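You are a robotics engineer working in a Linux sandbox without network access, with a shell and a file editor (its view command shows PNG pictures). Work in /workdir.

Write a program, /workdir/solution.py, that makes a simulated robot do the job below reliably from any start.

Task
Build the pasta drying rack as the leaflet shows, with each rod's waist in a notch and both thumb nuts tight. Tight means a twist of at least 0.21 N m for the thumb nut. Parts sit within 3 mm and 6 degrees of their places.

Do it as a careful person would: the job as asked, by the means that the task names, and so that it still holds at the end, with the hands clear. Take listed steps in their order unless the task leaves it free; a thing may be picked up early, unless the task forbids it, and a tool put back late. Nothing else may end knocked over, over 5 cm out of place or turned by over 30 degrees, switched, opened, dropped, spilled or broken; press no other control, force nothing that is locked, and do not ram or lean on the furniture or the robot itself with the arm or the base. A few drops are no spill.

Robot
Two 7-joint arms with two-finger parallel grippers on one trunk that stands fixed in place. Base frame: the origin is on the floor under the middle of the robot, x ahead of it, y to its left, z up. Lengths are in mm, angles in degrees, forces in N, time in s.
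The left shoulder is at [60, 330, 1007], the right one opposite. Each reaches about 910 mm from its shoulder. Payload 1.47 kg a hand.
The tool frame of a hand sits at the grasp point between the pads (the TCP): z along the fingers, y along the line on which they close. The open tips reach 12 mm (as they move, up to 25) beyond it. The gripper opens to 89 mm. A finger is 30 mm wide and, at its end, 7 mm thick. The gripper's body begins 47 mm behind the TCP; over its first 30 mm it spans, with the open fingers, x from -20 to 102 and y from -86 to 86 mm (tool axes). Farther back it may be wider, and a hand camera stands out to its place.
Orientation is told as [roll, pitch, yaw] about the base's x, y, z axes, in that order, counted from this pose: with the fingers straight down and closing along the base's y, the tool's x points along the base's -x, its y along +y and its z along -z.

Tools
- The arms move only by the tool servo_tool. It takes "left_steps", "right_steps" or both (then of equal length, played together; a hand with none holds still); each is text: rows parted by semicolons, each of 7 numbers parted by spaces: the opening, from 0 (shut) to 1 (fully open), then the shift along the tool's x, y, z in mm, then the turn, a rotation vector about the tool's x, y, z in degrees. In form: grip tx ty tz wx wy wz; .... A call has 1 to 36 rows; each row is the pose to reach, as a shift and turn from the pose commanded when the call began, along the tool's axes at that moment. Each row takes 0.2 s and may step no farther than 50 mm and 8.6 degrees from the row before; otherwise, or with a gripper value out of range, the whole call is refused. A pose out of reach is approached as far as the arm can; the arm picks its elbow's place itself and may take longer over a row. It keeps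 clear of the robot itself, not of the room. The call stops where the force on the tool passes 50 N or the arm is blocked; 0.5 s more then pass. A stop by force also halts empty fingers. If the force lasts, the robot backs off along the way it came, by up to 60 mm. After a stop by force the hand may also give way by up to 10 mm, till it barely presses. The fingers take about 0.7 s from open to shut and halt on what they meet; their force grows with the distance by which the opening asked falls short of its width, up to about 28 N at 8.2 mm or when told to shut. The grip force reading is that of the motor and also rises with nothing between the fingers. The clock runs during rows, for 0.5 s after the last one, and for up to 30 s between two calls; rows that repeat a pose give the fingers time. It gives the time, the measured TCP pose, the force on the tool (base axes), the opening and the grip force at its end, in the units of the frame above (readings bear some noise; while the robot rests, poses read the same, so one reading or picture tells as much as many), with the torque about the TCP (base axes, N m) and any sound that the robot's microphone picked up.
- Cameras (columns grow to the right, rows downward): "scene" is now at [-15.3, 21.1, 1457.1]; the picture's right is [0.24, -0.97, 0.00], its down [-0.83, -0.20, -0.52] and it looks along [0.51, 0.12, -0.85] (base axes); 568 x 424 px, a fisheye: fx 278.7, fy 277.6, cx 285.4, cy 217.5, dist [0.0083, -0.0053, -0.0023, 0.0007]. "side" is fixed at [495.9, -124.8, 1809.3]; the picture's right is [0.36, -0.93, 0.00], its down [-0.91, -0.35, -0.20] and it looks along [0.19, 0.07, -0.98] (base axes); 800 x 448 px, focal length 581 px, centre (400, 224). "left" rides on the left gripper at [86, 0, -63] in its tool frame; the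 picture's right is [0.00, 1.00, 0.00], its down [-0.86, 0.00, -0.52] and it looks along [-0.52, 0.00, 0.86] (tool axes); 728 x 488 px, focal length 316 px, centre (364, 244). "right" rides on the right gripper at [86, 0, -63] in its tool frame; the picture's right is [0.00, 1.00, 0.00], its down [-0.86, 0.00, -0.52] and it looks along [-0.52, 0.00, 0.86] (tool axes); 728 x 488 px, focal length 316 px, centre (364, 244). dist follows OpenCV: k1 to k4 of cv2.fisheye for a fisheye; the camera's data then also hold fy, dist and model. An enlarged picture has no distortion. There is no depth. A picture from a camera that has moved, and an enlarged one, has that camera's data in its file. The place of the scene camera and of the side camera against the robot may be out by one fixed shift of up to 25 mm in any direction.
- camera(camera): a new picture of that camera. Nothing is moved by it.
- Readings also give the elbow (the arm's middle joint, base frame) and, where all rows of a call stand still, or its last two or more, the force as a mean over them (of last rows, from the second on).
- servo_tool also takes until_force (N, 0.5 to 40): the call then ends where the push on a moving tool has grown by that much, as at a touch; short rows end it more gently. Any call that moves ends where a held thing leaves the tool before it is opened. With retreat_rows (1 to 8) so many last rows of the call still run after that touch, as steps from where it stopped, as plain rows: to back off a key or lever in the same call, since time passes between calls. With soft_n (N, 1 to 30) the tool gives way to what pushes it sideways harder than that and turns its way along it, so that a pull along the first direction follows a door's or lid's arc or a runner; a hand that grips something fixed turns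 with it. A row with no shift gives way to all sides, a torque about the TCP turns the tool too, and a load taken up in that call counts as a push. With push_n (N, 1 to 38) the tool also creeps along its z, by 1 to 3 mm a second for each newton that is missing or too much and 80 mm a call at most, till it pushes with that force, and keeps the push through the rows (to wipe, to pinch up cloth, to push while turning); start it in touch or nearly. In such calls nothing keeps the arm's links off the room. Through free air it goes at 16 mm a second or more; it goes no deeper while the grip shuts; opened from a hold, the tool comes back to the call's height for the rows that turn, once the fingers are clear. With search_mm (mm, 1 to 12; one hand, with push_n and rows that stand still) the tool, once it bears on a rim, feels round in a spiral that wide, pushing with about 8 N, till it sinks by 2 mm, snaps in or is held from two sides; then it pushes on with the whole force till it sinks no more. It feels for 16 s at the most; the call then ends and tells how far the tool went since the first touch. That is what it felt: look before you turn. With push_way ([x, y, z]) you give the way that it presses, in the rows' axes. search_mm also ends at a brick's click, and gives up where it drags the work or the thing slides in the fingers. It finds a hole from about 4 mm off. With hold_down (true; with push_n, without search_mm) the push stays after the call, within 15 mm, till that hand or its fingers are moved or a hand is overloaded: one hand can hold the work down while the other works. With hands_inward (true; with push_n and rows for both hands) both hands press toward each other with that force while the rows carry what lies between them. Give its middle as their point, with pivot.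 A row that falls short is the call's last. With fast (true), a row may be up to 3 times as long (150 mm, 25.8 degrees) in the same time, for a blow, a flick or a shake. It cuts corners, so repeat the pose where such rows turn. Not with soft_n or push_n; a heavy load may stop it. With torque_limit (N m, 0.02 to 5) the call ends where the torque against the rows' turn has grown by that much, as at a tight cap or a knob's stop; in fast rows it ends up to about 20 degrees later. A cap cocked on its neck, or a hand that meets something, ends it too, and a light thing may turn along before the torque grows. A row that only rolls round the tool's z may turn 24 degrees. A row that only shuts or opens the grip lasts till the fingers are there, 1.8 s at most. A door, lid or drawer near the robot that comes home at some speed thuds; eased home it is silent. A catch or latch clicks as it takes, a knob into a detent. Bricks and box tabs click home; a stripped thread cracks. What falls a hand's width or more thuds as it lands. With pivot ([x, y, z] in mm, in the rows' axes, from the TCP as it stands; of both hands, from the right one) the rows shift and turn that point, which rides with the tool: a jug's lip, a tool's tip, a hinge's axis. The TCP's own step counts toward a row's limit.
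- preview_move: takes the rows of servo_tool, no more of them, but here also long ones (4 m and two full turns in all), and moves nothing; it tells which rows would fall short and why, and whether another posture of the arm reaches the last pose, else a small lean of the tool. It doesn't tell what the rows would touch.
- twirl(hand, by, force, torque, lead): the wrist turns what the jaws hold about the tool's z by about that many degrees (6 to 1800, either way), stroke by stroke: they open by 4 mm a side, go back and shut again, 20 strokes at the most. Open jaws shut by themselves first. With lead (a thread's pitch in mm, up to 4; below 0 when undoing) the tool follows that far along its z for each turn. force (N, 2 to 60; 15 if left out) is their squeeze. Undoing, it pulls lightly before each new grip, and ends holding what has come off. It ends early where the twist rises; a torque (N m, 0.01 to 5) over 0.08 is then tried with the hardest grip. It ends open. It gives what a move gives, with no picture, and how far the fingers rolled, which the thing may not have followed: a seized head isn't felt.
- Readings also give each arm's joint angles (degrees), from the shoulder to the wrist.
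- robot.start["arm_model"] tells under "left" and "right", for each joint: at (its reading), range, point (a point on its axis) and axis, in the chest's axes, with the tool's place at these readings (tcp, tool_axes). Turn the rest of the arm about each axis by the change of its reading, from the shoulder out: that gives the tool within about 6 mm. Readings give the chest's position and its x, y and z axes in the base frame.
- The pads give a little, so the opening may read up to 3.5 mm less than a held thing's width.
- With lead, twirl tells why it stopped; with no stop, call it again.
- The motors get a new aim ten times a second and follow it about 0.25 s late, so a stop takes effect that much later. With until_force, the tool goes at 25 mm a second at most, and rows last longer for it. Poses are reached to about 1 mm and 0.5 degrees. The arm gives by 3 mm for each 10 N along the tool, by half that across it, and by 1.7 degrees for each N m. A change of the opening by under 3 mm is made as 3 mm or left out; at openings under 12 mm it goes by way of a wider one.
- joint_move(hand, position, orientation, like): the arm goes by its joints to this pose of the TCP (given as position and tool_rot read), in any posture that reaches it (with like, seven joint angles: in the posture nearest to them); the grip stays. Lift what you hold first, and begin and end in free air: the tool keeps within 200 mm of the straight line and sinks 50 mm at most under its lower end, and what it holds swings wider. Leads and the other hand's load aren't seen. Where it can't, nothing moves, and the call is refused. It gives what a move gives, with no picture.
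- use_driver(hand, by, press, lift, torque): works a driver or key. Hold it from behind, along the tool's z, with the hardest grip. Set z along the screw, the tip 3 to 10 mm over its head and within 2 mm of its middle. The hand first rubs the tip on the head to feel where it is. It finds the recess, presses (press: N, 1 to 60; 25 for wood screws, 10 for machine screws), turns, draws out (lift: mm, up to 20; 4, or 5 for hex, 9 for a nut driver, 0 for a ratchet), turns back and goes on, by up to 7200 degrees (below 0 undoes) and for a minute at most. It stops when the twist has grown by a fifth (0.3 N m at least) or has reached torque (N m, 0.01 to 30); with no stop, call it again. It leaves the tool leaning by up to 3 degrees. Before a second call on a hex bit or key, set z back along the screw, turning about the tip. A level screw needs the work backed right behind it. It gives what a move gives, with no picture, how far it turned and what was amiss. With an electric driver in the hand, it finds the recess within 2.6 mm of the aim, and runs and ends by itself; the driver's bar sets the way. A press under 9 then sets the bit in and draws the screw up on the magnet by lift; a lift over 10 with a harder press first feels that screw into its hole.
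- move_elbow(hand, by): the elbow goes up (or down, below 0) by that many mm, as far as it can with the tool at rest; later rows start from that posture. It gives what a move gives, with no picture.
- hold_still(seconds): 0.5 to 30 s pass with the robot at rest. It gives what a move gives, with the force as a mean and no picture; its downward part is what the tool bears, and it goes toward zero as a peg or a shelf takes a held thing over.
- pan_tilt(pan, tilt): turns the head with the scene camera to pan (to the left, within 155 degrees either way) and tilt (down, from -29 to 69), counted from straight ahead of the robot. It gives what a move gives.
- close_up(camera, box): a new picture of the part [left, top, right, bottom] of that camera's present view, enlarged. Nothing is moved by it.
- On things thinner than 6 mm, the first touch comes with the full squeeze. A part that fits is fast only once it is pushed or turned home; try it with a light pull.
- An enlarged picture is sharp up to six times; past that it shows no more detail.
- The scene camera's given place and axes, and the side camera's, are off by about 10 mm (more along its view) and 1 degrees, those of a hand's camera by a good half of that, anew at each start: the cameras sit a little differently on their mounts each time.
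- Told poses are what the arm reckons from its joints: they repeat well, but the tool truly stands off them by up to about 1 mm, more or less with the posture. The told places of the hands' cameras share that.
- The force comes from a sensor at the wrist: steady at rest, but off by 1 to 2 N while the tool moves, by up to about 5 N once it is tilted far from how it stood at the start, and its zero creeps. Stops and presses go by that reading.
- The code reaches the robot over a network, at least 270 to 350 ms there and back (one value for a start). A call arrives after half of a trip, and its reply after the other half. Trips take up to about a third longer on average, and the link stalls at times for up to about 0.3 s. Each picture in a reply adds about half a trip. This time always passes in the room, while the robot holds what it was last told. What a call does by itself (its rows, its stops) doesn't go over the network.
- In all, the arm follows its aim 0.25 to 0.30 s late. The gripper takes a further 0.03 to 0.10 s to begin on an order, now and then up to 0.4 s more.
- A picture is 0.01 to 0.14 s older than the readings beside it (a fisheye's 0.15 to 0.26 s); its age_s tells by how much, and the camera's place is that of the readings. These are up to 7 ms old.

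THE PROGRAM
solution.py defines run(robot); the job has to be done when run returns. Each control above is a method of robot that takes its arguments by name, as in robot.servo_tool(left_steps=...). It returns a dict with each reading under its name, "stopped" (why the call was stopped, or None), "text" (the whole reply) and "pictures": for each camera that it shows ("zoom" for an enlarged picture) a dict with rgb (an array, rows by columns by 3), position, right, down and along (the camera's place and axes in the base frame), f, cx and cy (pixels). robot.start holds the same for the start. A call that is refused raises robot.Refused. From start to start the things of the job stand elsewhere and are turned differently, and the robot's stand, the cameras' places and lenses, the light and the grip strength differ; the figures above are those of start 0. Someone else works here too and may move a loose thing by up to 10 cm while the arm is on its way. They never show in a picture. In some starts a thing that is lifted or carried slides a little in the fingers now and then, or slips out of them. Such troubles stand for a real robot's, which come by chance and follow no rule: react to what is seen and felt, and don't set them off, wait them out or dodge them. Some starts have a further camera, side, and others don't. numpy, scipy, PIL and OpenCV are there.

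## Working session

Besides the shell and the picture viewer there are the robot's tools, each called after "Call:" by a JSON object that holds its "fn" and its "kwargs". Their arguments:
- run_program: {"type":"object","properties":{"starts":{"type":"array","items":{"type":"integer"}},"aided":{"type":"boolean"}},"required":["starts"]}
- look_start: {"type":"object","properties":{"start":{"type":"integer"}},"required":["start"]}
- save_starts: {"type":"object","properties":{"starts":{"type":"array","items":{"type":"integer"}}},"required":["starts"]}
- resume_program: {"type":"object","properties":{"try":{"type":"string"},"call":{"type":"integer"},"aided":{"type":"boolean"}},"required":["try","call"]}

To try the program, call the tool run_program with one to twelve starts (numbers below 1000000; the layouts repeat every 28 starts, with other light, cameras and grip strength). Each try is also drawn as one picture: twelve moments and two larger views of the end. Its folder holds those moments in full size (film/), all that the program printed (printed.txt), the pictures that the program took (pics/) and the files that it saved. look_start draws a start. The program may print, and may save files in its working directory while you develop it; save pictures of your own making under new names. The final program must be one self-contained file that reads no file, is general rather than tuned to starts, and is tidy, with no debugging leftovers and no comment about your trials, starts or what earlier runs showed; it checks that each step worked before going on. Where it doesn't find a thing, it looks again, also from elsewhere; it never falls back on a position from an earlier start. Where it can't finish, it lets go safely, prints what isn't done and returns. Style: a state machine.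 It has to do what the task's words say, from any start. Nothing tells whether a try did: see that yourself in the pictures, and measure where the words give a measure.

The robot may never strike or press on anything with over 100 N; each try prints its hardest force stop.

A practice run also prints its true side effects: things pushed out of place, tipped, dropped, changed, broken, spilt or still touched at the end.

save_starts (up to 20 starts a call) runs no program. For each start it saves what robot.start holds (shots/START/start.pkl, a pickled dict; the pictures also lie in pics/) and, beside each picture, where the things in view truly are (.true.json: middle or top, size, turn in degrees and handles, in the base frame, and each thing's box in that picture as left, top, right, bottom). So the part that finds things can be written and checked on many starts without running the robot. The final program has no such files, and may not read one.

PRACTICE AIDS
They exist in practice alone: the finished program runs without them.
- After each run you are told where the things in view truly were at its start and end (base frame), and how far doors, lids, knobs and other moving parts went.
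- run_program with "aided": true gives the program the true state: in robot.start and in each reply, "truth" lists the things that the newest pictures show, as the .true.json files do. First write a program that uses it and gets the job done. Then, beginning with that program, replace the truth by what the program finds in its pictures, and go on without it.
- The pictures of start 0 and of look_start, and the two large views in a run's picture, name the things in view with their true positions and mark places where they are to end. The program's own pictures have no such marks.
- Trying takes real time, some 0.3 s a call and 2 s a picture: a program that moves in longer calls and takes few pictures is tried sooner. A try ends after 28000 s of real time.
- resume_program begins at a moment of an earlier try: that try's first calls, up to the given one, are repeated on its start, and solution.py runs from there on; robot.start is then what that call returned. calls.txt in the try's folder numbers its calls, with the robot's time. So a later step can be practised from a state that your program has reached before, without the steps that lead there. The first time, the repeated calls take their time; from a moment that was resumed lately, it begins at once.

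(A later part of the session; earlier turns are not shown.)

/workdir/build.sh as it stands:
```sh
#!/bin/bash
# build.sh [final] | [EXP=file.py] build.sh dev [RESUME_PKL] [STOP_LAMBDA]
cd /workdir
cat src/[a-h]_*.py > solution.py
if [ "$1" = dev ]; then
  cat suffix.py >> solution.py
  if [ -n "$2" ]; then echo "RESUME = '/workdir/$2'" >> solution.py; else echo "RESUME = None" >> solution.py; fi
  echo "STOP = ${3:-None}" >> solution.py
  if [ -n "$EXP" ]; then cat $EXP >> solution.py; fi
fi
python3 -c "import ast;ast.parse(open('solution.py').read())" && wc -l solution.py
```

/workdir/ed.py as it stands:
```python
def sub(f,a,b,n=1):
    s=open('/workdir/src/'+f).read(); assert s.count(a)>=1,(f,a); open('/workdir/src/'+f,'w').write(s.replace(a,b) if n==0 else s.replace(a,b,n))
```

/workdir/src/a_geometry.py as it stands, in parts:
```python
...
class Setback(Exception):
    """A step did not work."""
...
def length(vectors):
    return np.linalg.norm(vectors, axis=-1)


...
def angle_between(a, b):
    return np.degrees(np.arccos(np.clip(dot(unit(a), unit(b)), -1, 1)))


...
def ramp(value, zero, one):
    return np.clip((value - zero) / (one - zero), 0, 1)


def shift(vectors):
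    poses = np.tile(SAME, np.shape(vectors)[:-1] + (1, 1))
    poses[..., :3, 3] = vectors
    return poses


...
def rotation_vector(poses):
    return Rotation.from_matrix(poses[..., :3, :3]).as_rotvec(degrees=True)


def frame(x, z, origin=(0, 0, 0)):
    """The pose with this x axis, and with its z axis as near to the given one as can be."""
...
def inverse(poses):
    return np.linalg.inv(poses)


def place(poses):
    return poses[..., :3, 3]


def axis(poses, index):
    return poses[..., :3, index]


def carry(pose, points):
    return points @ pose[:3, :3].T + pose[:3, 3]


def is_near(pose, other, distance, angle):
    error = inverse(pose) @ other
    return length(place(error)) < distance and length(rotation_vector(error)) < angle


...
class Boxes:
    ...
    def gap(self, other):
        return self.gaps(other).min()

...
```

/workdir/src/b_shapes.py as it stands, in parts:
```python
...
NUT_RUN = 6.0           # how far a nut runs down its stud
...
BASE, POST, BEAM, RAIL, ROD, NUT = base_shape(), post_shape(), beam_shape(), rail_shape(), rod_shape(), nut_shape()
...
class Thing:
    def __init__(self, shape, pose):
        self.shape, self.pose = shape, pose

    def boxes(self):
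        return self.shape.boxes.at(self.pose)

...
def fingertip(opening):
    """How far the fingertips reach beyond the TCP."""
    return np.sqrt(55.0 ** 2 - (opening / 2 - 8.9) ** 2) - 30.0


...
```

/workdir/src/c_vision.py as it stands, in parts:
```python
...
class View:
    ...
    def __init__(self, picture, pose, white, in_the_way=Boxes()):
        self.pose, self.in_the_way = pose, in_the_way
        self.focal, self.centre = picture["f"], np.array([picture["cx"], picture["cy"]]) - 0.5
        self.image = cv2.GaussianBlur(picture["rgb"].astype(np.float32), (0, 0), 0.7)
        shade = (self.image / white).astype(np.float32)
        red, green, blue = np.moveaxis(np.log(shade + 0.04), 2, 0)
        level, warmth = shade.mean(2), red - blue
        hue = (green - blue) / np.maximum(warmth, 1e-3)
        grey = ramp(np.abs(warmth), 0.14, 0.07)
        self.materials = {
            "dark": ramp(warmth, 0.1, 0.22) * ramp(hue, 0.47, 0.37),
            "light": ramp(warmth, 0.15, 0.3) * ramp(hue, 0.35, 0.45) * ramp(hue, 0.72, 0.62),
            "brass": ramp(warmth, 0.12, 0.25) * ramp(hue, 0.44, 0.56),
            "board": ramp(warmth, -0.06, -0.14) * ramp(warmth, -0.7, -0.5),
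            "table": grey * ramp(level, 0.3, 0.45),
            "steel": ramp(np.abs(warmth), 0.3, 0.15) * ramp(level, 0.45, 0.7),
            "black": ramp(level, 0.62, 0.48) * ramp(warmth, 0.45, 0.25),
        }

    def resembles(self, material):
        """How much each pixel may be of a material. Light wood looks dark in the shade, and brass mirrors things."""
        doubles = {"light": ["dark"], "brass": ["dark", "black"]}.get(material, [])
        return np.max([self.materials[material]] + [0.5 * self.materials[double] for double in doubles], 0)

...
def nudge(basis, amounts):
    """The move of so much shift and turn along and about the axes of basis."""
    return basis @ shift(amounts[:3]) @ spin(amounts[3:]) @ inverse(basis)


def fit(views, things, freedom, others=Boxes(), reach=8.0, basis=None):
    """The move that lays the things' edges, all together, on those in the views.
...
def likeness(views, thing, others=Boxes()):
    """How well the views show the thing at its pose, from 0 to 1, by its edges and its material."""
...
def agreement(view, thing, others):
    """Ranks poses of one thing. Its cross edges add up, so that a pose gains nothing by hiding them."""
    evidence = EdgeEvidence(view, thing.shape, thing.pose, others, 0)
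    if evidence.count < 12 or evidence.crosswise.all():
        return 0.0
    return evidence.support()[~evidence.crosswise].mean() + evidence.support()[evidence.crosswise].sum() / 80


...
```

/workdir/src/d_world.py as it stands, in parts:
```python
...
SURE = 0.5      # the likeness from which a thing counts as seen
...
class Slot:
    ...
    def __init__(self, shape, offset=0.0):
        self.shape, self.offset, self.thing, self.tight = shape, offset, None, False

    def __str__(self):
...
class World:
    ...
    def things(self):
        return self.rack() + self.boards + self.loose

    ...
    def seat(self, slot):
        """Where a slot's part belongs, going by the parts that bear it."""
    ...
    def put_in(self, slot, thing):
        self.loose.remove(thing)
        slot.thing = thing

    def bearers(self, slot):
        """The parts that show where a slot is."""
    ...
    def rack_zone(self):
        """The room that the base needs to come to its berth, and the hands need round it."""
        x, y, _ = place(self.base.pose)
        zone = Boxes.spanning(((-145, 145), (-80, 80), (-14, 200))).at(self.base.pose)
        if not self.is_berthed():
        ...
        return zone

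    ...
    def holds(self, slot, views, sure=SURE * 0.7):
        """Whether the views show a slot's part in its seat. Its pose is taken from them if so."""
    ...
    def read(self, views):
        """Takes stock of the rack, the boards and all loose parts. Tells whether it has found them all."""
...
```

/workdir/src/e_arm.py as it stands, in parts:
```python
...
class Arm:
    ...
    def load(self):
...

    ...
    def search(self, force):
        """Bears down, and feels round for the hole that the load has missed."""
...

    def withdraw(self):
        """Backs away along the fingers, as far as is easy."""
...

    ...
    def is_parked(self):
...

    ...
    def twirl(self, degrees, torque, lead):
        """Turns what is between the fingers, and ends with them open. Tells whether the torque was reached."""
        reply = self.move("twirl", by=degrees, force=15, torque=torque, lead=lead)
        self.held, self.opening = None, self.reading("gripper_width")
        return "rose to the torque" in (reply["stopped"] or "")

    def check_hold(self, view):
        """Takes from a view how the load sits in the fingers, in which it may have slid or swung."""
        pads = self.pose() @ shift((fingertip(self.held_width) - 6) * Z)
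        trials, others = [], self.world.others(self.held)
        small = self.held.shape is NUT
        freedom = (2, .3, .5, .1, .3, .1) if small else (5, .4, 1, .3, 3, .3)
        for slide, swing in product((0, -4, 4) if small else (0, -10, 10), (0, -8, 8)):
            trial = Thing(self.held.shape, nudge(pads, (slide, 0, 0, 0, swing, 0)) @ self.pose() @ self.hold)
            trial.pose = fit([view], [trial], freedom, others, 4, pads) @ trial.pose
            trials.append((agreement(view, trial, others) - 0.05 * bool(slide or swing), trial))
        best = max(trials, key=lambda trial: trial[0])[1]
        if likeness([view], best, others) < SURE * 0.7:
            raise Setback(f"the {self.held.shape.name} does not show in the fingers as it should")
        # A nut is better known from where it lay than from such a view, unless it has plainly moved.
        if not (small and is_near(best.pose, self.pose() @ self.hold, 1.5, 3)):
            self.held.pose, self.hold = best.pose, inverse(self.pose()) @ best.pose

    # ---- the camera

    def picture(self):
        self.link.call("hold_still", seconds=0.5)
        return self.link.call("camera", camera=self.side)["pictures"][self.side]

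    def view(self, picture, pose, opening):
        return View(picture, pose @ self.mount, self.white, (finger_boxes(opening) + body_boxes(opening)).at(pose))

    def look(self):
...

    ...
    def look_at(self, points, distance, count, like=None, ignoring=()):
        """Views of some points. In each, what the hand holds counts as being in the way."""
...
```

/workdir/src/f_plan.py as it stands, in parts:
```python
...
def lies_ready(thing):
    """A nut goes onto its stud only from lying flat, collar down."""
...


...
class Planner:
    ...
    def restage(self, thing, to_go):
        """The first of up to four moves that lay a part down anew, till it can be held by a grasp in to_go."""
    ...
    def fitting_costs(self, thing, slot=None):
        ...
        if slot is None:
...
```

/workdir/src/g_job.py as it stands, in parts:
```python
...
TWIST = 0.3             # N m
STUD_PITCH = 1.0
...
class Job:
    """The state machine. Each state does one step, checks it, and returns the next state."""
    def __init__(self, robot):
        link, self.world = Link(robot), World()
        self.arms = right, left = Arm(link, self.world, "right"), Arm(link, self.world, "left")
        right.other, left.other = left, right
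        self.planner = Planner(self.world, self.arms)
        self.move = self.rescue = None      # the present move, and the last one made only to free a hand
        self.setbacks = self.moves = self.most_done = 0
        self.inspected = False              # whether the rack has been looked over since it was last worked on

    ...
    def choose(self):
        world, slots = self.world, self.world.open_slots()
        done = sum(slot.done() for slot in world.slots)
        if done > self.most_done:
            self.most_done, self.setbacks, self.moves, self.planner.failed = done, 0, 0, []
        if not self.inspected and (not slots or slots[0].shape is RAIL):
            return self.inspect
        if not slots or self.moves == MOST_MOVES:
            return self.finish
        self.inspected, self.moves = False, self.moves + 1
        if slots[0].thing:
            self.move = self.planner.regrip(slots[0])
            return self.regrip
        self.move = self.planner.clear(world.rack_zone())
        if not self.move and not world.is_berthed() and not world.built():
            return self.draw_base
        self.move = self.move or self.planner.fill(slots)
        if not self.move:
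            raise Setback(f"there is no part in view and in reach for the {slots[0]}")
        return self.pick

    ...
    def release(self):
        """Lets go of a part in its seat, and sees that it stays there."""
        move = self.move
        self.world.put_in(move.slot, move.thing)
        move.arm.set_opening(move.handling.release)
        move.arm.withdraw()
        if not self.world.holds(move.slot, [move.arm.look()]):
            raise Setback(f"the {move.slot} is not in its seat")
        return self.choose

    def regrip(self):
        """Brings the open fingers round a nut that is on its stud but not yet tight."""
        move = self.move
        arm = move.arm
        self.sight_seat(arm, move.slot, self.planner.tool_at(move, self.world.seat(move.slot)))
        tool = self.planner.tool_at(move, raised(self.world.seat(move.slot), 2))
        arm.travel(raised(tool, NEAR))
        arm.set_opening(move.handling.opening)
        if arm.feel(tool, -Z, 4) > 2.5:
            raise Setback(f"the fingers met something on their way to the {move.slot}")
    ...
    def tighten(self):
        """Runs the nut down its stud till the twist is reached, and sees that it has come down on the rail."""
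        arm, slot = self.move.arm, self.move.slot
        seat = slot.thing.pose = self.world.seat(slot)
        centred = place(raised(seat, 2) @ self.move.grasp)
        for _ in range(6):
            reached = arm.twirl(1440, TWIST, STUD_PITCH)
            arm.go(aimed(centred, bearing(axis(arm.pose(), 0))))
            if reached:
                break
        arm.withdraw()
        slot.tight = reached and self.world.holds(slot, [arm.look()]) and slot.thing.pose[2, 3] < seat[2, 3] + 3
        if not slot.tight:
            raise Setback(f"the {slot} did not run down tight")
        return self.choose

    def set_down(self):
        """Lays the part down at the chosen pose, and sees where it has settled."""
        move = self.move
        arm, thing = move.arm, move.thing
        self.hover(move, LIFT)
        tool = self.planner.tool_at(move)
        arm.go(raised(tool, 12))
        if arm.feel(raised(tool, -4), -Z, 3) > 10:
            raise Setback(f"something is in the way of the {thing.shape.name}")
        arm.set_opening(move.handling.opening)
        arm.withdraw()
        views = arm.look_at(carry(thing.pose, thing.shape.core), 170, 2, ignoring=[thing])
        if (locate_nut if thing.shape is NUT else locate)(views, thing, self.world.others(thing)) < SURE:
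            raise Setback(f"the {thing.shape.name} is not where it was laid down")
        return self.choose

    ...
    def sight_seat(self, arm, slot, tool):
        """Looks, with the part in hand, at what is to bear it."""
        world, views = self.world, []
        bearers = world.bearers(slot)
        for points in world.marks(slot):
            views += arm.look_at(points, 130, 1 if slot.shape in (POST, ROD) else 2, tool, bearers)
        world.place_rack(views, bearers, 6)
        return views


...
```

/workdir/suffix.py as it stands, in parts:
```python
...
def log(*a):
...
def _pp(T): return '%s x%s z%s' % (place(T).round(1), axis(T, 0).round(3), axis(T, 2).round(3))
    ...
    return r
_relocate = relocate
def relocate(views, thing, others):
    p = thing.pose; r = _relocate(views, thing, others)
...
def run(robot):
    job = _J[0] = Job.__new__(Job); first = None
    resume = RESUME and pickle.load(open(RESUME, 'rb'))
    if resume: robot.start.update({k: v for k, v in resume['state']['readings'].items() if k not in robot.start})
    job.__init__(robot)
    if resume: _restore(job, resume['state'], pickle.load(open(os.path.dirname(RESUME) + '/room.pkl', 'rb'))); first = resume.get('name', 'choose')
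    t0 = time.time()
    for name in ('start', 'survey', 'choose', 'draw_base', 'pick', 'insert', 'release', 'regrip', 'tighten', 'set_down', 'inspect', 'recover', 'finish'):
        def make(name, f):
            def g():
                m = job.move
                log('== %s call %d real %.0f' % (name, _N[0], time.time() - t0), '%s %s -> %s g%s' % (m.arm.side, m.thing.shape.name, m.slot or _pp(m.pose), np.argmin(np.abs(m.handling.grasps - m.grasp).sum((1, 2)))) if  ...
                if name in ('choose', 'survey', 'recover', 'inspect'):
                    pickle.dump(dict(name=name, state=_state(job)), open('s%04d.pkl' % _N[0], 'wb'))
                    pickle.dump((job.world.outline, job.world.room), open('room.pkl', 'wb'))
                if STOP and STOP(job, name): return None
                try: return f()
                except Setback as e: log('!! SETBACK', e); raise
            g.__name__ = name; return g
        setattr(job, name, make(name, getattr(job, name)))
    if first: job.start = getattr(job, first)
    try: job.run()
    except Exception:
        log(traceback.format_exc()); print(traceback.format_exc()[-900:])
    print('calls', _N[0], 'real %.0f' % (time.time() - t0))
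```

View /workdir/v/o.png

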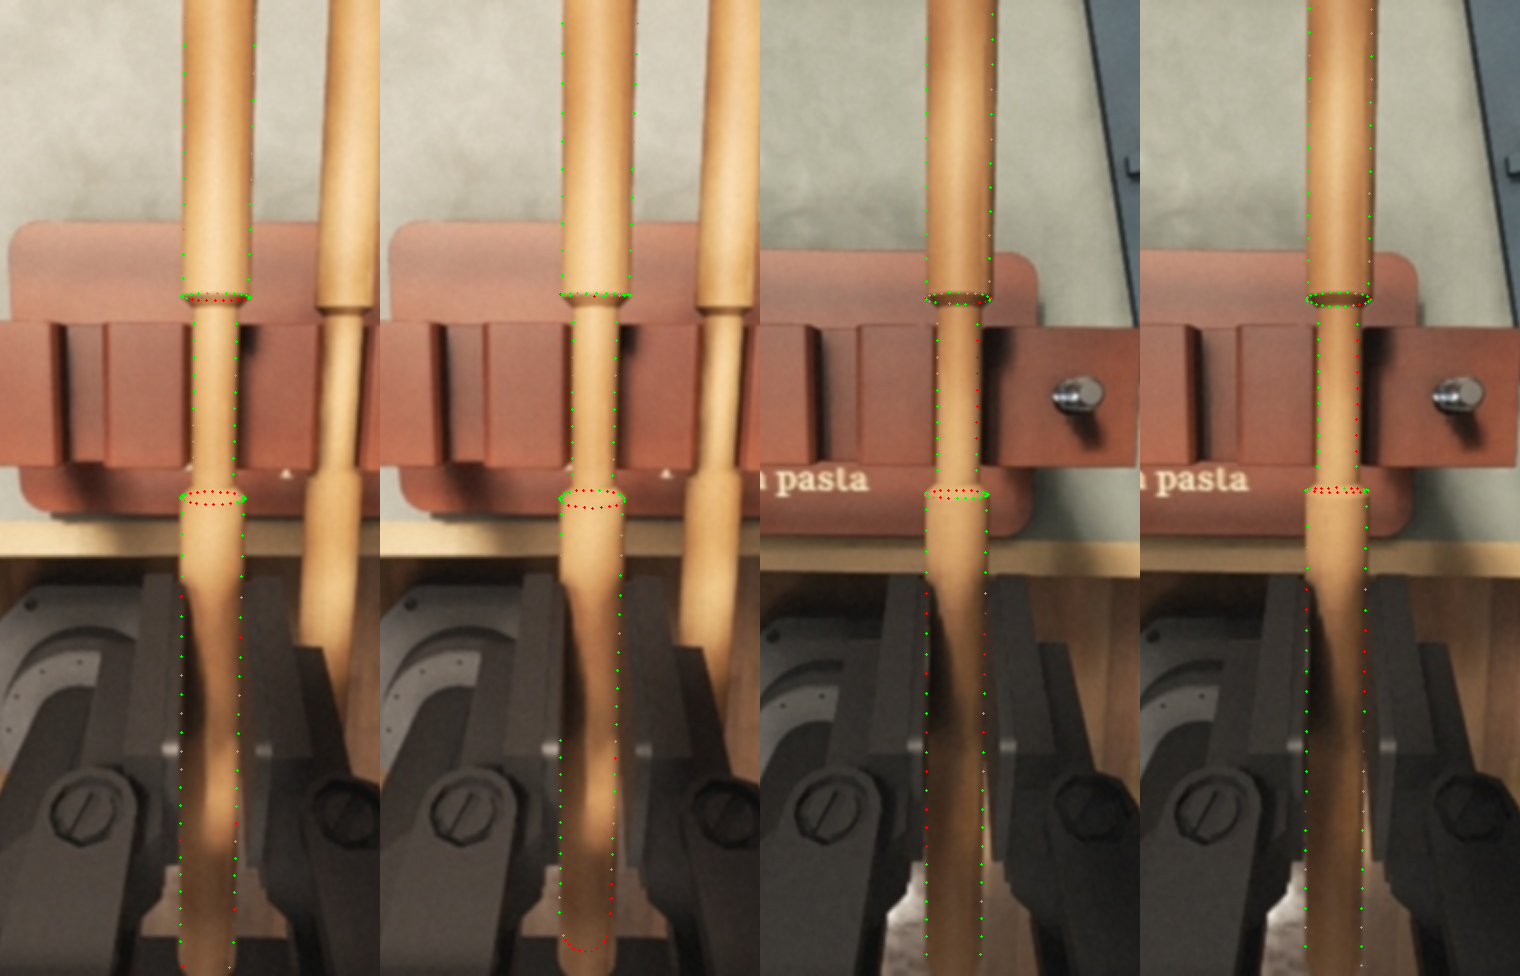

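```bash
cd /workdir && python3 - <<'EOF'
from ed import sub
s=open('src/e_arm.py').read()
i=s.index('    def check_hold(self, view):');j=s.index('    # ---- the camera')
s=s[:i]+'''    def check_hold(self, view):
        """Takes from a view how the load sits in the fingers, in which it may have slid or swung."""
        shape, tool, others = self.held.shape, self.pose(), self.world.others(self.held)
        pose, pads = tool @ self.hold, tool @ shift((fingertip(self.held_width) - 6) * Z)
        if shape is NUT:
            pads = frame(np.cross(axis(tool, 1), axis(pose, 2)), axis(pose, 2), place(pose))
        # The swing of a round part hardly shows, and so counts only where it is plain.
        freedom, doubt, swings = {NUT: ((2, .3, .5, .1, .3, .1), 0.1, (0, -12, 12, -25, 25)),
                                  ROD: ((5, .4, .5, .3, .2, .3), 0.15, (0, -8, 8))}.get(
                                      shape, ((5, .4, 1, .3, 3, .3), 0.05, (0, -8, 8)))
        trials = []
        for slide, swing in product((0, -5, 5, -10, 10), swings):
            trial = Thing(shape, nudge(pads, (slide, 0, 0, 0, swing, 0)) @ pose)
            trial.pose = fit([view], [trial], freedom, others, 4, pads) @ trial.pose
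            trials.append((agreement(view, trial, others) - 0.05 * bool(slide) - doubt * bool(swing), trial))
        best = max(trials, key=lambda trial: trial[0])[1]
        if likeness([view], best, others) < SURE * 0.7:
            raise Setback(f"the {shape.name} does not show in the fingers as it should")
        # A nut is better known from where it lay than from such a view, unless it has plainly moved.
        if not (shape is NUT and is_near(best.pose, pose, 1.5, 3)):
            self.held.pose, self.hold = best.pose, inverse(tool) @ best.pose

'''+s[j:]
open('src/e_arm.py','w').write(s)
sub('c_vision.py','''            "brass": ramp(warmth, 0.12, 0.25) * ramp(hue, 0.44, 0.56),
''','''            "brass": ramp(warmth, 0.12, 0.25) * ramp(hue, 0.44, 0.56),
            "glare": ramp(self.image[..., :2].min(2), 236, 248),
''')
sub('c_vision.py','''        doubles = {"light": ["dark"], "brass": ["dark", "black"]}.get(material, [])
        return np.max([self.materials[material]] + [0.5 * self.materials[double] for double in doubles], 0)''',
'''        doubles = {"light": {"dark": 0.5}, "brass": {"dark": 0.5, "black": 0.5}}.get(material, {})
        shares = {"glare": 0.7, **doubles, material: 1.0}
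        return np.max([share * self.materials[name] for name, share in shares.items()], 0)''')
sub('c_vision.py','''Light wood looks dark in the shade, and brass mirrors things."""''','''Light wood looks dark in the shade, brass mirrors things,
        and glare may be on anything."""''')
EOF
cat > t28.py <<'EOF'
from vv import *
import re
key={'rod':'drying rod','post':'square post','beam':'notched beam','rail':'clamp rail','nut':'thumb nut'}
for run in sys.argv[1:]:
    L=open(f'runs/{run}/log.txt').read().split('\n');first=True;prev=None
    for j,l in enumerate(L):
        if l.startswith('== pick'): prev=None
        if 'hold change' in l:
            n=int(re.search(r'#(\d+)',L[j-1]).group(1))
            v,W,a,d=load(run,n)
            if a.held.shape not in (ROD,NUT): continue
            if prev is not None: a.hold=prev
            tr=min((t for t in d['truth'] if t['name']==key[a.held.shape.name]),key=lambda t:length(t['centre']-place(a.pose())))
            T=carry(inverse(a.pose()),np.array(tr['centre'],float)+(0,0,2*(a.held.shape is NUT)))
            b=a.hold.copy()
            try: a.check_hold(v);r=''
            except Setback: r='FAIL'
            prev=a.hold;m=inverse(b)@a.hold
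            print(n,a.held.shape.name,'err',(place(a.hold)-T).round(1),'chg',length(place(m)).round(1),length(rotation_vector(m)).round(1),'tilt',tr.get('tilt'),r,end=' | ' if a.held.shape is ROD else '\n')
    print()
EOF
python3 t28.py 019_start10 019_start26 | sed 's/ rod err//g; s/  */ /g' | fold -w 220
```

```text
183 [ 0.7 0.3 -1.8] chg 0.4 0.1 tilt 3 | 187 [ 1.8 0. -2.4] chg 0.9 0.1 tilt 1 | 191 [ 0.6 0. -2.3] chg 1.0 0.2 tilt 4 | 246 [ 0.3 0.4 -0.3] chg 0.3 0.1 tilt 1 | 252 [-1.2 0.3 1.8] chg 0.5 0.1 tilt 3 | 279 [ 0.1 -0.3 -0.
4] chg 0.3 0.2 tilt 0 | 284 [ 0.7 -0.5 -0.3] chg 0.3 0.1 tilt 0 | 309 [-0.4 0.6 -0.1] chg 0.2 0.1 tilt 6 | 316 [-0.7 0.2 0.6] chg 0.4 0.1 tilt 5 | 341 [ 0.6 0.2 -0.9] chg 1.1 0.3 tilt 6 | 349 [-0.8 -0.1 0.4] chg 1.1 0.3 
tilt 4 | 374 [-0.2 0.2 -0.1] chg 1.3 0.2 tilt 24 | 378 [-1.1 -0.6 1.4] chg 0.4 0.2 tilt 26 | 448 [-0.8 0.8 -0.8] chg 0.1 0.2 tilt 30 | 452 [-0.7 1. -0.5] chg 0.4 0.2 tilt 30 | 477 [-0.7 0.6 -0.1] chg 0.3 0.2 tilt 1 | 483
 [-0.5 1. -0. ] chg 0.2 0.0 tilt 1 | 510 [-0.9 0.5 0.6] chg 0.6 0.2 tilt 0 | 516 [-1.6 1.2 0.3] chg 0.2 0.1 tilt 1 | 598 nut err [ 0.9 -0.4 -1.3] chg 9.3 0.0 tilt 1 
600 nut err [ 0.8 -0.4 -1.3] chg 0.0 0.0 tilt 1 
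696 nut err [ 0.4 0.7 -0.4] chg 0.0 0.0 tilt 0 
730 nut err [-4.9 1.1 4.4] chg 0.0 0.0 tilt 52 
732 nut err [-5.6 0.9 4.4] chg 0.8 24.8 tilt 52 
788 nut err [ 0.5 0.7 -2.1] chg 0.0 0.0 tilt 0 

256 [-0.6 0.1 -0.2] chg 0.4 0.1 tilt 1 | 260 [-0.5 -0.3 -0.4] chg 0.1 0.0 tilt 5 | 266 [-0.1 -0.2 -0.4] chg 0.1 0.0 tilt 5 | 338 [-0. 0.3 -0.7] chg 0.3 0.1 tilt 1 | 342 [-0.2 -0.4 -0.7] chg 0.0 0.1 tilt 5 | 346 [ 0.3 0.4
 -3.1] chg 0.3 0.1 tilt 3 | 404 [ 0. 0.2 -1.8] chg 1.5 0.1 tilt 3 | 408 [-0.4 -0.2 0.4] chg 0.5 0.1 tilt 1 | 434 [ 0.2 0. -3.1] chg 2.1 0.1 tilt 3 | 438 [ 0.6 -0.3 -3.3] chg 0.2 0.1 tilt 2 | 443 [ 1. -0.5 -3. ] chg 0.1 0
.1 tilt 3 | 470 [-0.4 -0.4 -0.5] chg 1.8 0.1 tilt 1 | 474 [-0.6 -0.1 0.3] chg 0.8 0.1 tilt 2 | 478 [-0.5 -0.1 0.5] chg 0.5 0.1 tilt 4 | 532 [-0.2 -0.3 0.4] chg 1.8 0.0 tilt 1 | 536 [-0.5 -0.7 0.5] chg 0.4 0.0 tilt 2 | 54
0 [-0.6 -0.5 0.3] chg 0.4 0.1 tilt 1 | 567 [-0.1 -0.3 -0.6] chg 1.9 0.0 tilt 1 | 571 [-0.8 -0.3 0.1] chg 0.5 0.0 tilt 3 | 575 [-0.7 -0.4 0.9] chg 0.1 0.1 tilt 5 | 584 [-1.3 -0.1 1.4] chg 0.0 0.1 tilt 1 | 590 [-1.1 -0.2 2
.9] chg 0.3 0.0 tilt 1 | 616 [0.1 0.7 0.5] chg 0.5 0.2 tilt 1 | 620 [-0.8 -0.3 1.1] chg 0.3 0.2 tilt 6 | 624 [-0.4 0.6 0.5] chg 0.1 0.1 tilt 1 | 678 [-0.7 0.3 -0. ] chg 0.7 0.1 tilt 1 | 684 [-0.9 0.1 1. ] chg 0.3 0.2 til
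t 1 | 754 [-0.2 -0.6 0.1] chg 0.3 0.2 tilt 10 | 758 [-1. -0.1 1. ] chg 0.5 0.2 tilt 10 | 825 [ 0.2 -0.2 -0.2] chg 1.7 0.1 tilt 52 | 829 [-0.7 -0.4 0.5] chg 0.6 0.1 tilt 52 | 833 [-1.3 -0.7 1.2] chg 0.2 0.1 tilt 52 | 839 
[-0.8 -0.3 0.6] chg 0.2 0.0 tilt 53 | 848 [-0.6 -0.3 1.2] chg 0.1 0.1 tilt 53 | 852 [-1.1 -0.2 3. ] chg 0.3 0.2 tilt 55 | 
```

```bash
cd /workdir && python3 - <<'EOF'
from ed import sub
sub('b_shapes.py','''        self.shape, self.pose = shape, pose

    def boxes(self):''','''        self.shape, self.pose = shape, pose
        self.examined = False   # whether it has been looked at from close by where it lies

    def boxes(self):''')
sub('d_world.py','''        self.shape, self.offset, self.thing, self.tight = shape, offset, None, False
''','''        self.shape, self.offset, self.thing = shape, offset, None
        self.turned, self.tight = 0.0, False    # how far a nut has been turned on its stud, and whether it is home
''')
sub('d_world.py','''        slot.thing = thing

    def bearers''','''        slot.thing, slot.turned = thing, 0.0

    def bearers''')
sub('e_arm.py','''        """Turns what is between the fingers, and ends with them open. Tells whether the torque was reached."""''',
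'''        """Turns what is between the fingers, and ends with them open. Tells how far, and if the torque was reached."""''')
sub('e_arm.py','''        return "rose to the torque" in (reply["stopped"] or "")''','''        return abs(reply["fingers rolled"]), "rose to the torque" in (reply["stopped"] or "")''')
sub('g_job.py','''        """Runs the nut down its stud till the twist is reached, and sees that it has come down on the rail."""''',
'''        """Runs the nut down its stud till the twist is reached, and checks that it had not merely jammed."""''')
sub('g_job.py','''            reached = arm.twirl(1440, TWIST, STUD_PITCH)
''','''            turned, reached = arm.twirl(1440, TWIST, STUD_PITCH)
            slot.turned += turned
''')
sub('g_job.py','''        slot.tight = reached and self.world.holds(slot, [arm.look()]) and slot.thing.pose[2, 3] < seat[2, 3] + 3
''','''        run_down = slot.turned / 360 * STUD_PITCH > NUT_RUN / 2
        slot.tight = reached and run_down and self.world.holds(slot, [arm.look()])
''')
sub('g_job.py','''1 if slot.shape in (POST, ROD) else 2, tool, bearers)''','''1 if slot.shape in (POST, ROD) else 2, tool, [*bearers, slot.thing])''')
sub('g_job.py','''        arm.withdraw()
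        views = arm.look_at(carry(thing.pose, thing.shape.core), 170, 2, ignoring=[thing])
        if (locate_nut if thing.shape is NUT else locate)(views, thing, self.world.others(thing)) < SURE:
            raise Setback(f"the {thing.shape.name} is not where it was laid down")
        return self.choose
''','''        arm.withdraw()
        self.subject = thing
        return self.examine

    def examine(self):
        """Looks at a loose part from two sides to see just how it lies."""
        thing = self.subject
        arm = min(self.arms, key=lambda arm: length(place(thing.pose) - arm.shoulder) + 200 * arm.is_parked())
        views = arm.look_at(carry(thing.pose, thing.shape.core), 150, 2, ignoring=[thing])
        if (locate_nut if thing.shape is NUT else locate)(views, thing, self.world.others(thing)) < SURE:
            raise Setback(f"the {thing.shape.name} does not lie where it should")
        thing.examined = True
        return self.choose
''')
sub('g_job.py','''        """Lays the part down at the chosen pose, and sees where it has settled."""''','''        """Lays the part down at the chosen pose."""''')
sub('g_job.py','''        self.inspected, self.moves = False, self.moves + 1
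        if slots[0].thing:''','''        for thing in world.loose:
            due = slots[0].shape is NUT or thing.boxes().gap(world.rack_zone()) < 0
            if thing.shape is NUT and due and not thing.examined:
                self.subject = thing
                return self.examine
        self.inspected, self.moves = False, self.moves + 1
        if slots[0].thing:''')
sub('g_job.py','''        self.setbacks = self.moves''','''        self.subject = None                 # the part to be examined
        self.setbacks = self.moves''')
EOF
grep -n "fingers rolled\|fingers_rolled" -r runs/*/printed.txt x*.py old 2>/dev/null | head -5; sed -i "s/'set_down', 'inspect'/'set_down', 'examine', 'inspect'/" suffix.py; cat x3.py | head -20
```

```text
runs/009_start0/printed.txt:192:['time_s: 435.9', 'right_position: [622.4, -167.6, 1015.7]', 'right_tool_rot: [0.1, 0.4, 40.3]', 'right_force: [0.1, 0.2, -0.6]', 'right_mean force: [0.29, 0.22, -0.72]', 'right_ft_torque: [-0.04, 0.02, 0.0]', 'right_gripper_width: 39.1', 'right_finger_force: 0.2', 'fingers rolled: 1040.0', 'strokes: 7']
runs/009_start0/printed.txt:196:['time_s: 497.2', 'right_position: [622.9, -167.4, 1013.9]', 'right_tool_rot: [0.1, 0.4, 39.8]', 'right_force: [0.2, 0.5, -0.4]', 'right_mean force: [0.25, 0.43, -0.22]', 'right_ft_torque: [-0.08, 0.03, 0.01]', 'right_gripper_width: 39.1', 'right_finger_force: 0.1', 'fingers rolled: 900.0', 'strokes: 6']
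runs/009_start0/printed.txt:200:['time_s: 533.3', 'right_position: [622.1, -168.3, 1013.2]', 'right_tool_rot: [0.0, -0.6, -157.4]', 'right_force: [0.4, 0.1, -0.5]', 'right_mean force: [0.3, 0.12, -0.57]', 'right_ft_torque: [-0.03, 0.06, 0.01]', 'right_gripper_width: 39.1', 'right_finger_force: 0.1', 'fingers rolled: 251.0', 'strokes: 4', 'stopped: the twist at the wrist rose to the torque asked for']
_sn=Job.start_nut;_first=[1]
def _start_nut(self,move,tool):
    if _first:
        _first.pop();tool=shift((1.8,2.2,0))@tool;move.arm.go(raised(tool,8))
    return _sn(self,move,tool)
Job.start_nut=_start_nut
_b=Arm.burden
def _burden(self):
    r=_b(self);log('    burden',r);return r
Arm.burden=_burden
```

```bash
cd /workdir && cat > x4.py <<'EOF'
def _choose(self):
    world = self.world
    self.moves += 1
    if self.moves > 12: return self.finish
    for thing in world.loose:
        if thing.shape is NUT and not thing.examined:
            self.subject = thing
            return self.examine
    for thing in world.loose:
        if thing.shape is NUT: log('    NUT', _pp(thing.pose))
    for thing in world.loose:
        if thing.shape is NUT and not lies_ready(thing):
            self.move = self.planner.restage(thing, self.planner.fitting_costs(thing))
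            if not self.move: raise Setback('no restage')
            return self.pick
    return None
Job.choose = _choose
EOF
python3 - <<'EOF'
s=open('/workdir/suffix.py').read()
s=s.replace('''_relocate = relocate
''','''_locate_nut = locate_nut
def locate_nut(views, nut, others):
    p = nut.pose; r = _locate_nut(views, nut, others)
    if _J[0] and nut is _J[0].subject:
        tr = [t for t in _T.get('t', []) if t['name'] == 'thumb nut' and length(t['centre'] - place(nut.pose)) < 30]
        log('    examined', (place(nut.pose) - place(p)).round(1), angle_between(axis(p, 2), axis(nut.pose, 2)).round(), _pp(nut.pose), 'like %.2f' % r, 'tilt %.0f' % angle_between(axis(nut.pose, 2), Z), [(t['centre'], t.get('tilt')) for t in tr])
    return r
_relocate = relocate
''')
open('/workdir/suffix.py','w').write(s)
EOF
EXP=x4.py ./build.sh dev "" "lambda job,name: job.setbacks>=4"
```

```text
2188 solution.py
```

Call:
{"fn": "run_program", "kwargs": {"starts": [0,10,26,11,16,27], "aided": true}}

```text
start 0: the program ran to its end; ended at 266 s after 165 calls; force stops 0; side effects: none; picture: runs/022_start0/film.png
truly, at the start (base frame, mm): pasta rack base middle [762.0, -49.0, 754.0], turned -91.0 degrees; square post middle [707.0, -358.0, 771.0], turned -90.0 degrees; square post middle [707.0, -408.0, 771.0], turned -90.0 degrees; notched beam middle [705.0, -246.0, 770.0], turned 0.0 degrees; clamp rail middle [705.0, -304.0, 766.0], turned 0.0 degrees; drying rod middle [675.0, 369.0, 768.0], turned -82.0 degrees; drying rod middle [679.0, 338.0, 768.0], turned -82.0 degrees; drying rod middle [683.0, 308.0, 768.0], turned -82.0 degrees; drying rod middle [688.0, 277.0, 768.0], turned -82.0 degrees; drying rod middle [692.0, 246.0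, 768.0], turned -82.0 degrees; drying rod middle [696.0, 215.0, 768.0], turned -82.0 degrees; drying rod middle [700.0, 185.0, 768.0], turned -82.0 degrees; drying rod middle [704.0, 154.0, 768.0], turned -82.0 degrees; thumb nut middle [696.0, -493.0, 753.0], turned -1.0 degrees; thumb nut middle [776.0, -511.0, 748.0], turned 28.0 degrees; rack rod board middle [690.0, 261.0, 754.0], turned -82.0 degrees
truly, at the end (base frame, mm): pasta rack base middle [762.0, -49.0, 754.0], turned -91.0 degrees; square post middle [707.0, -358.0, 771.0], turned -90.0 degrees; square post middle [707.0, -408.0, 771.0], turned -90.0 degrees; notched beam middle [705.0, -246.0, 770.0], turned 0.0 degrees; clamp rail middle [705.0, -304.0, 766.0], turned 0.0 degrees; drying rod middle [675.0, 369.0, 768.0], turned -82.0 degrees; drying rod middle [679.0, 338.0, 768.0], turned -82.0 degrees; drying rod middle [683.0, 308.0, 768.0], turned -82.0 degrees; drying rod middle [688.0, 277.0, 768.0], turned -82.0 degrees; drying rod middle [692.0, 246.0, 768.0], turned -82.0 degrees; drying rod middle [696.0, 215.0, 768.0], turned -82.0 degrees; drying rod middle [700.0, 185.0, 768.0], turned -82.0 degrees; drying rod middle [704.0, 154.0, 768.0], turned -82.0 degrees; thumb nut middle [696.0, -493.0, 753.0], turned -1.0 degrees; thumb nut middle [776.0, -511.0, 748.0], turned 28.0 degrees; rack rod board middle [690.0, 261.0, 754.0], turned -82.0 degrees
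Setback in examine: the nut does not lie where it should.
Setback in examine: the nut does not lie where it should.
Setback in examine: the nut does not lie where it should.
Setback in examine: the nut does not lie where it should.
calls 165 real 350

start 10: the program ran to its end; ended at 364 s after 189 calls; force stops 0; side effects: none; picture: runs/022_start10/film.png
truly, at the start (base frame, mm): pasta rack base middle [751.0, -97.0, 754.0], turned -88.0 degrees; square post middle [705.0, -424.0, 771.0], turned -78.0 degrees; square post middle [715.0, -473.0, 771.0], turned -78.0 degrees; notched beam middle [678.0, -315.0, 770.0], turned 12.0 degrees; clamp rail middle [691.0, -372.0, 766.0], turned 12.0 degrees; drying rod middle [697.0, 319.0, 768.0], turned -94.0 degrees; drying rod middle [695.0, 288.0, 768.0], turned -94.0 degrees; drying rod middle [693.0, 257.0, 768.0], turned -94.0 degrees; drying rod middle [691.0, 226.0, 768.0], turned -94.0 degrees; drying rod middle [688.0, 195.0, 768.0], turned -94.0 degrees; drying rod middle [686.0, 165.0, 768.0], turned -94.0 degrees; drying rod middle [684.0, 134.0, 768.0], turned -94.0 degrees; drying rod middle [682.0, 103.0, 768.0], turned -94.0 degrees; thumb nut middle [538.0, -468.0, 753.0], turned -85.0 degrees; thumb nut middle [831.0, -532.0, 751.0], turned -111.0 degrees
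truly, at the end (base frame, mm): pasta rack base middle [751.0, -97.0, 754.0], turned -88.0 degrees; square post middle [705.0, -424.0, 771.0], turned -78.0 degrees; square post middle [715.0, -473.0, 771.0], turned -78.0 degrees; notched beam middle [678.0, -315.0, 770.0], turned 12.0 degrees; clamp rail middle [691.0, -372.0, 766.0], turned 12.0 degrees; drying rod middle [697.0, 319.0, 768.0], turned -94.0 degrees; drying rod middle [695.0, 288.0, 768.0], turned -94.0 degrees; drying rod middle [693.0, 257.0, 768.0], turned -94.0 degrees; drying rod middle [691.0, 226.0, 768.0], turned -94.0 degrees; drying rod middle [688.0, 195.0, 768.0], turned -94.0 degrees; drying rod middle [686.0, 165.0, 768.0], turned -94.0 degrees; drying rod middle [684.0, 134.0, 768.0], turned -94.0 degrees; drying rod middle [682.0, 103.0, 768.0], turned -94.0 degrees; thumb nut middle [538.0, -468.0, 753.0], turned -85.0 degrees; thumb nut middle [696.0, -612.0, 749.0], turned 9.0 degrees; rack frame board middle [700.0, -416.0, 750.0], turned -78.0 degrees
Setback in set_down: the nut slipped out of the fingers.
Setback in set_down: the nut does not show in the fingers as it should.
Setback in set_down: the nut does not show in the fingers as it should.
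Setback in set_down: the nut slipped out of the fingers.
calls 189 real 498

start 26: the program ran to its end; ended at 285 s after 138 calls; force stops 0; side effects: rack nut0 is still touched; picture: runs/022_start26/film.png
truly, at the start (base frame, mm): pasta rack base middle [745.0, -243.0, 754.0], turned -91.0 degrees; square post middle [727.0, -572.0, 771.0], turned -93.0 degrees; square post middle [725.0, -622.0, 771.0], turned -93.0 degrees; notched beam middle [730.0, -460.0, 770.0], turned -3.0 degrees; clamp rail middle [727.0, -518.0, 766.0], turned -3.0 degrees; drying rod middle [687.0, 196.0, 768.0], turned -88.0 degrees; drying rod middle [688.0, 165.0, 768.0], turned -88.0 degrees; drying rod middle [689.0, 134.0, 768.0], turned -88.0 degrees; drying rod middle [690.0, 103.0, 768.0], turned -88.0 degrees; drying rod middle [691.0, 72.0, 768.0], turned -88.0 degrees; drying rod middle [692.0, 41.0, 768.0], turned -88.0 degrees; drying rod middle [693.0, 10.0, 768.0], turned -88.0 degrees; drying rod middle [694.0, -21.0, 768.0], turned -88.0 degrees; thumb nut middle [790.0, -734.0, 748.0], turned 124.0 degrees; thumb nut middle [570.0, -700.0, 748.0], turned 161.0 degrees
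truly, at the end (base frame, mm): pasta rack base middle [745.0, -243.0, 754.0], turned -91.0 degrees; square post middle [727.0, -572.0, 771.0], turned -93.0 degrees; square post middle [725.0, -622.0, 771.0], turned -93.0 degrees; notched beam middle [730.0, -460.0, 770.0], turned -3.0 degrees; clamp rail middle [727.0, -518.0, 766.0], turned -3.0 degrees; drying rod middle [687.0, 196.0, 768.0], turned -88.0 degrees; drying rod middle [688.0, 165.0, 768.0], turned -88.0 degrees; drying rod middle [689.0, 134.0, 768.0], turned -88.0 degrees; drying rod middle [690.0, 103.0, 768.0], turned -88.0 degrees; drying rod middle [691.0, 72.0, 768.0], turned -88.0 degrees; drying rod middle [692.0, 41.0, 768.0], turned -88.0 degrees; drying rod middle [693.0, 10.0, 768.0], turned -88.0 degrees; drying rod middle [694.0, -21.0, 768.0], turned -88.0 degrees; thumb nut middle [640.0, 259.0, 827.0], turned 180.0 degrees; thumb nut middle [570.0, -700.0, 748.0], turned 161.0 degrees; rack rod board middle [691.0, 88.0, 754.0], turned -88.0 degrees
Setback in set_down: the nut does not show in the fingers as it should.
Setback in set_down: the nut does not show in the fingers as it should.
Setback in set_down: the nut does not show in the fingers as it should.
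Setback in set_down: the nut does not show in the fingers as it should.
calls 138 real 419

start 11: the program ran to its end; ended at 129 s after 76 calls; force stops 0; side effects: none; picture: runs/022_start11/film.png
truly, at the start (base frame, mm): pasta rack base middle [740.0, -200.0, 754.0], turned -90.0 degrees; square post middle [684.0, -501.0, 771.0], turned -92.0 degrees; square post middle [682.0, -551.0, 771.0], turned -92.0 degrees; notched beam middle [684.0, -389.0, 770.0], turned -2.0 degrees; clamp rail middle [683.0, -447.0, 766.0], turned -2.0 degrees; drying rod middle [694.0, 207.0, 768.0], turned -91.0 degrees; drying rod middle [693.0, 176.0, 768.0], turned -91.0 degrees; drying rod middle [693.0, 145.0, 768.0], turned -91.0 degrees; drying rod middle [692.0, 114.0, 768.0], turned -91.0 degrees; drying rod middle [691.0, 83.0, 768.0], turned -91.0 degrees; drying rod middle [691.0, 52.0, 768.0], turned -91.0 degrees; drying rod middle [690.0, 21.0, 768.0], turned -91.0 degrees; drying rod middle [690.0, -10.0, 768.0], turned -91.0 degrees; thumb nut middle [590.0, -631.0, 750.0], turned -71.0 degrees; thumb nut middle [742.0, -695.0, 748.0], turned -59.0 degrees; rack rod board middle [692.0, 99.0, 754.0], turned -91.0 degrees
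truly, at the end (base frame, mm): pasta rack base middle [740.0, -200.0, 754.0], turned -90.0 degrees; square post middle [684.0, -501.0, 771.0], turned -92.0 degrees; square post middle [682.0, -551.0, 771.0], turned -92.0 degrees; notched beam middle [684.0, -389.0, 770.0], turned -2.0 degrees; clamp rail middle [683.0, -447.0, 766.0], turned -2.0 degrees; drying rod middle [694.0, 207.0, 768.0], turned -91.0 degrees; drying rod middle [693.0, 176.0, 768.0], turned -91.0 degrees; drying rod middle [693.0, 145.0, 768.0], turned -91.0 degrees; drying rod middle [692.0, 114.0, 768.0], turned -91.0 degrees; drying rod middle [691.0, 83.0, 768.0], turned -91.0 degrees; drying rod middle [691.0, 52.0, 768.0], turned -91.0 degrees; drying rod middle [690.0, 21.0, 768.0], turned -91.0 degrees; drying rod middle [690.0, -10.0, 768.0], turned -91.0 degrees; thumb nut middle [600.0, -599.0, 760.0], turned -99.0 degrees; thumb nut middle [742.0, -695.0, 748.0], turned -59.0 degrees; rack frame board middle [681.0, -493.0, 750.0], turned -92.0 degrees
calls 76 real 198

start 16: the program ran to its end; ended at 130 s after 79 calls; force stops 0; side effects: none; picture: runs/022_start16/film.png
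truly, at the start (base frame, mm): pasta rack base middle [731.0, -156.0, 754.0], turned -103.0 degrees; square post middle [700.0, -498.0, 771.0], turned -87.0 degrees; square post middle [703.0, -548.0, 771.0], turned -87.0 degrees; notched beam middle [692.0, -386.0, 770.0], turned 3.0 degrees; clamp rail middle [695.0, -444.0, 766.0], turned 3.0 degrees; drying rod middle [723.0, 279.0, 768.0], turned -91.0 degrees; drying rod middle [723.0, 248.0, 768.0], turned -91.0 degrees; drying rod middle [722.0, 217.0, 768.0], turned -91.0 degrees; drying rod middle [722.0, 186.0, 768.0], turned -91.0 degrees; drying rod middle [722.0, 155.0, 768.0], turned -91.0 degrees; drying rod middle [721.0, 124.0, 768.0], turned -91.0 degrees; drying rod middle [721.0, 93.0, 768.0], turned -91.0 degrees; drying rod middle [720.0, 62.0, 768.0], turned -91.0 degrees; thumb nut middle [652.0, -633.0, 751.0], turned 56.0 degrees; thumb nut middle [778.0, -633.0, 748.0], turned -69.0 degrees
truly, at the end (base frame, mm): pasta rack base middle [731.0, -156.0, 754.0], turned -103.0 degrees; square post middle [700.0, -498.0, 771.0], turned -87.0 degrees; square post middle [703.0, -548.0, 771.0], turned -87.0 degrees; notched beam middle [692.0, -386.0, 770.0], turned 3.0 degrees; clamp rail middle [695.0, -444.0, 766.0], turned 3.0 degrees; drying rod middle [723.0, 279.0, 768.0], turned -91.0 degrees; drying rod middle [723.0, 248.0, 768.0], turned -91.0 degrees; drying rod middle [722.0, 217.0, 768.0], turned -91.0 degrees; drying rod middle [722.0, 186.0, 768.0], turned -91.0 degrees; drying rod middle [722.0, 155.0, 768.0], turned -91.0 degrees; drying rod middle [721.0, 124.0, 768.0], turned -91.0 degrees; drying rod middle [721.0, 93.0, 768.0], turned -91.0 degrees; drying rod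 middle [720.0, 62.0, 768.0], turned -91.0 degrees; thumb nut middle [640.0, -660.0, 748.0], turned 36.0 degrees; thumb nut middle [778.0, -633.0, 748.0], turned -69.0 degrees; rack frame board middle [697.0, -490.0, 750.0], turned -87.0 degrees
calls 79 real 192

start 27: the program ran to its end; ended at 217 s after 131 calls; force stops 0; side effects: none; picture: runs/022_start27/film.png
truly, at the start (base frame, mm): pasta rack base middle [774.0, -60.0, 754.0], turned -89.0 degrees; square post middle [717.0, -358.0, 771.0], turned -89.0 degrees; square post middle [718.0, -408.0, 771.0], turned -89.0 degrees; notched beam middle [714.0, -246.0, 770.0], turned 1.0 degrees; clamp rail middle [714.0, -304.0, 766.0], turned 1.0 degrees; drying rod middle [675.0, 362.0, 768.0], turned -87.0 degrees; drying rod middle [676.0, 331.0, 768.0], turned -87.0 degrees; drying rod middle [678.0, 300.0, 768.0], turned -87.0 degrees; drying rod middle [680.0, 269.0, 768.0], turned -87.0 degrees; drying rod middle [682.0, 238.0, 768.0], turned -87.0 degrees; drying rod middle [684.0, 207.0, 768.0], turned -87.0 degrees; drying rod middle [686.0, 176.0, 768.0], turned -87.0 degrees; drying rod middle [688.0, 145.0, 768.0], turned -87.0 degrees; thumb nut middle [732.0, -519.0, 748.0], turned 127.0 degrees; thumb nut middle [835.0, -498.0, 748.0], turned 26.0 degrees; rack rod board middle [681.0, 253.0, 754.0], turned -87.0 degrees
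truly, at the end (base frame, mm): pasta rack base middle [774.0, -60.0, 754.0], turned -89.0 degrees; square post middle [717.0, -358.0, 771.0], turned -89.0 degrees; square post middle [718.0, -408.0, 771.0], turned -89.0 degrees; notched beam middle [714.0, -246.0, 770.0], turned 1.0 degrees; clamp rail middle [714.0, -304.0, 766.0], turned 1.0 degrees; drying rod middle [675.0, 362.0, 768.0], turned -87.0 degrees; drying rod middle [676.0, 331.0, 768.0], turned -87.0 degrees; drying rod middle [678.0, 300.0, 768.0], turned -87.0 degrees; drying rod middle [680.0, 269.0, 768.0], turned -87.0 degrees; drying rod middle [682.0, 238.0, 768.0], turned -87.0 degrees; drying rod middle [684.0, 207.0, 768.0], turned -87.0 degrees; drying rod middle [686.0, 176.0, 768.0], turned -87.0 degrees; drying rod middle [688.0, 145.0, 768.0], turned -87.0 degrees; thumb nut middle [732.0, -519.0, 748.0], turned 127.0 degrees; thumb nut middle [835.0, -498.0, 748.0], turned 26.0 degrees; rack rod board middle [681.0, 253.0, 754.0], turned -87.0 degrees
Setback in examine: the nut does not lie where it should.
Setback in examine: the nut does not lie where it should.
Setback in examine: the nut does not lie where it should.
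Setback in examine: the nut does not lie where it should.
calls 131 real 291
```

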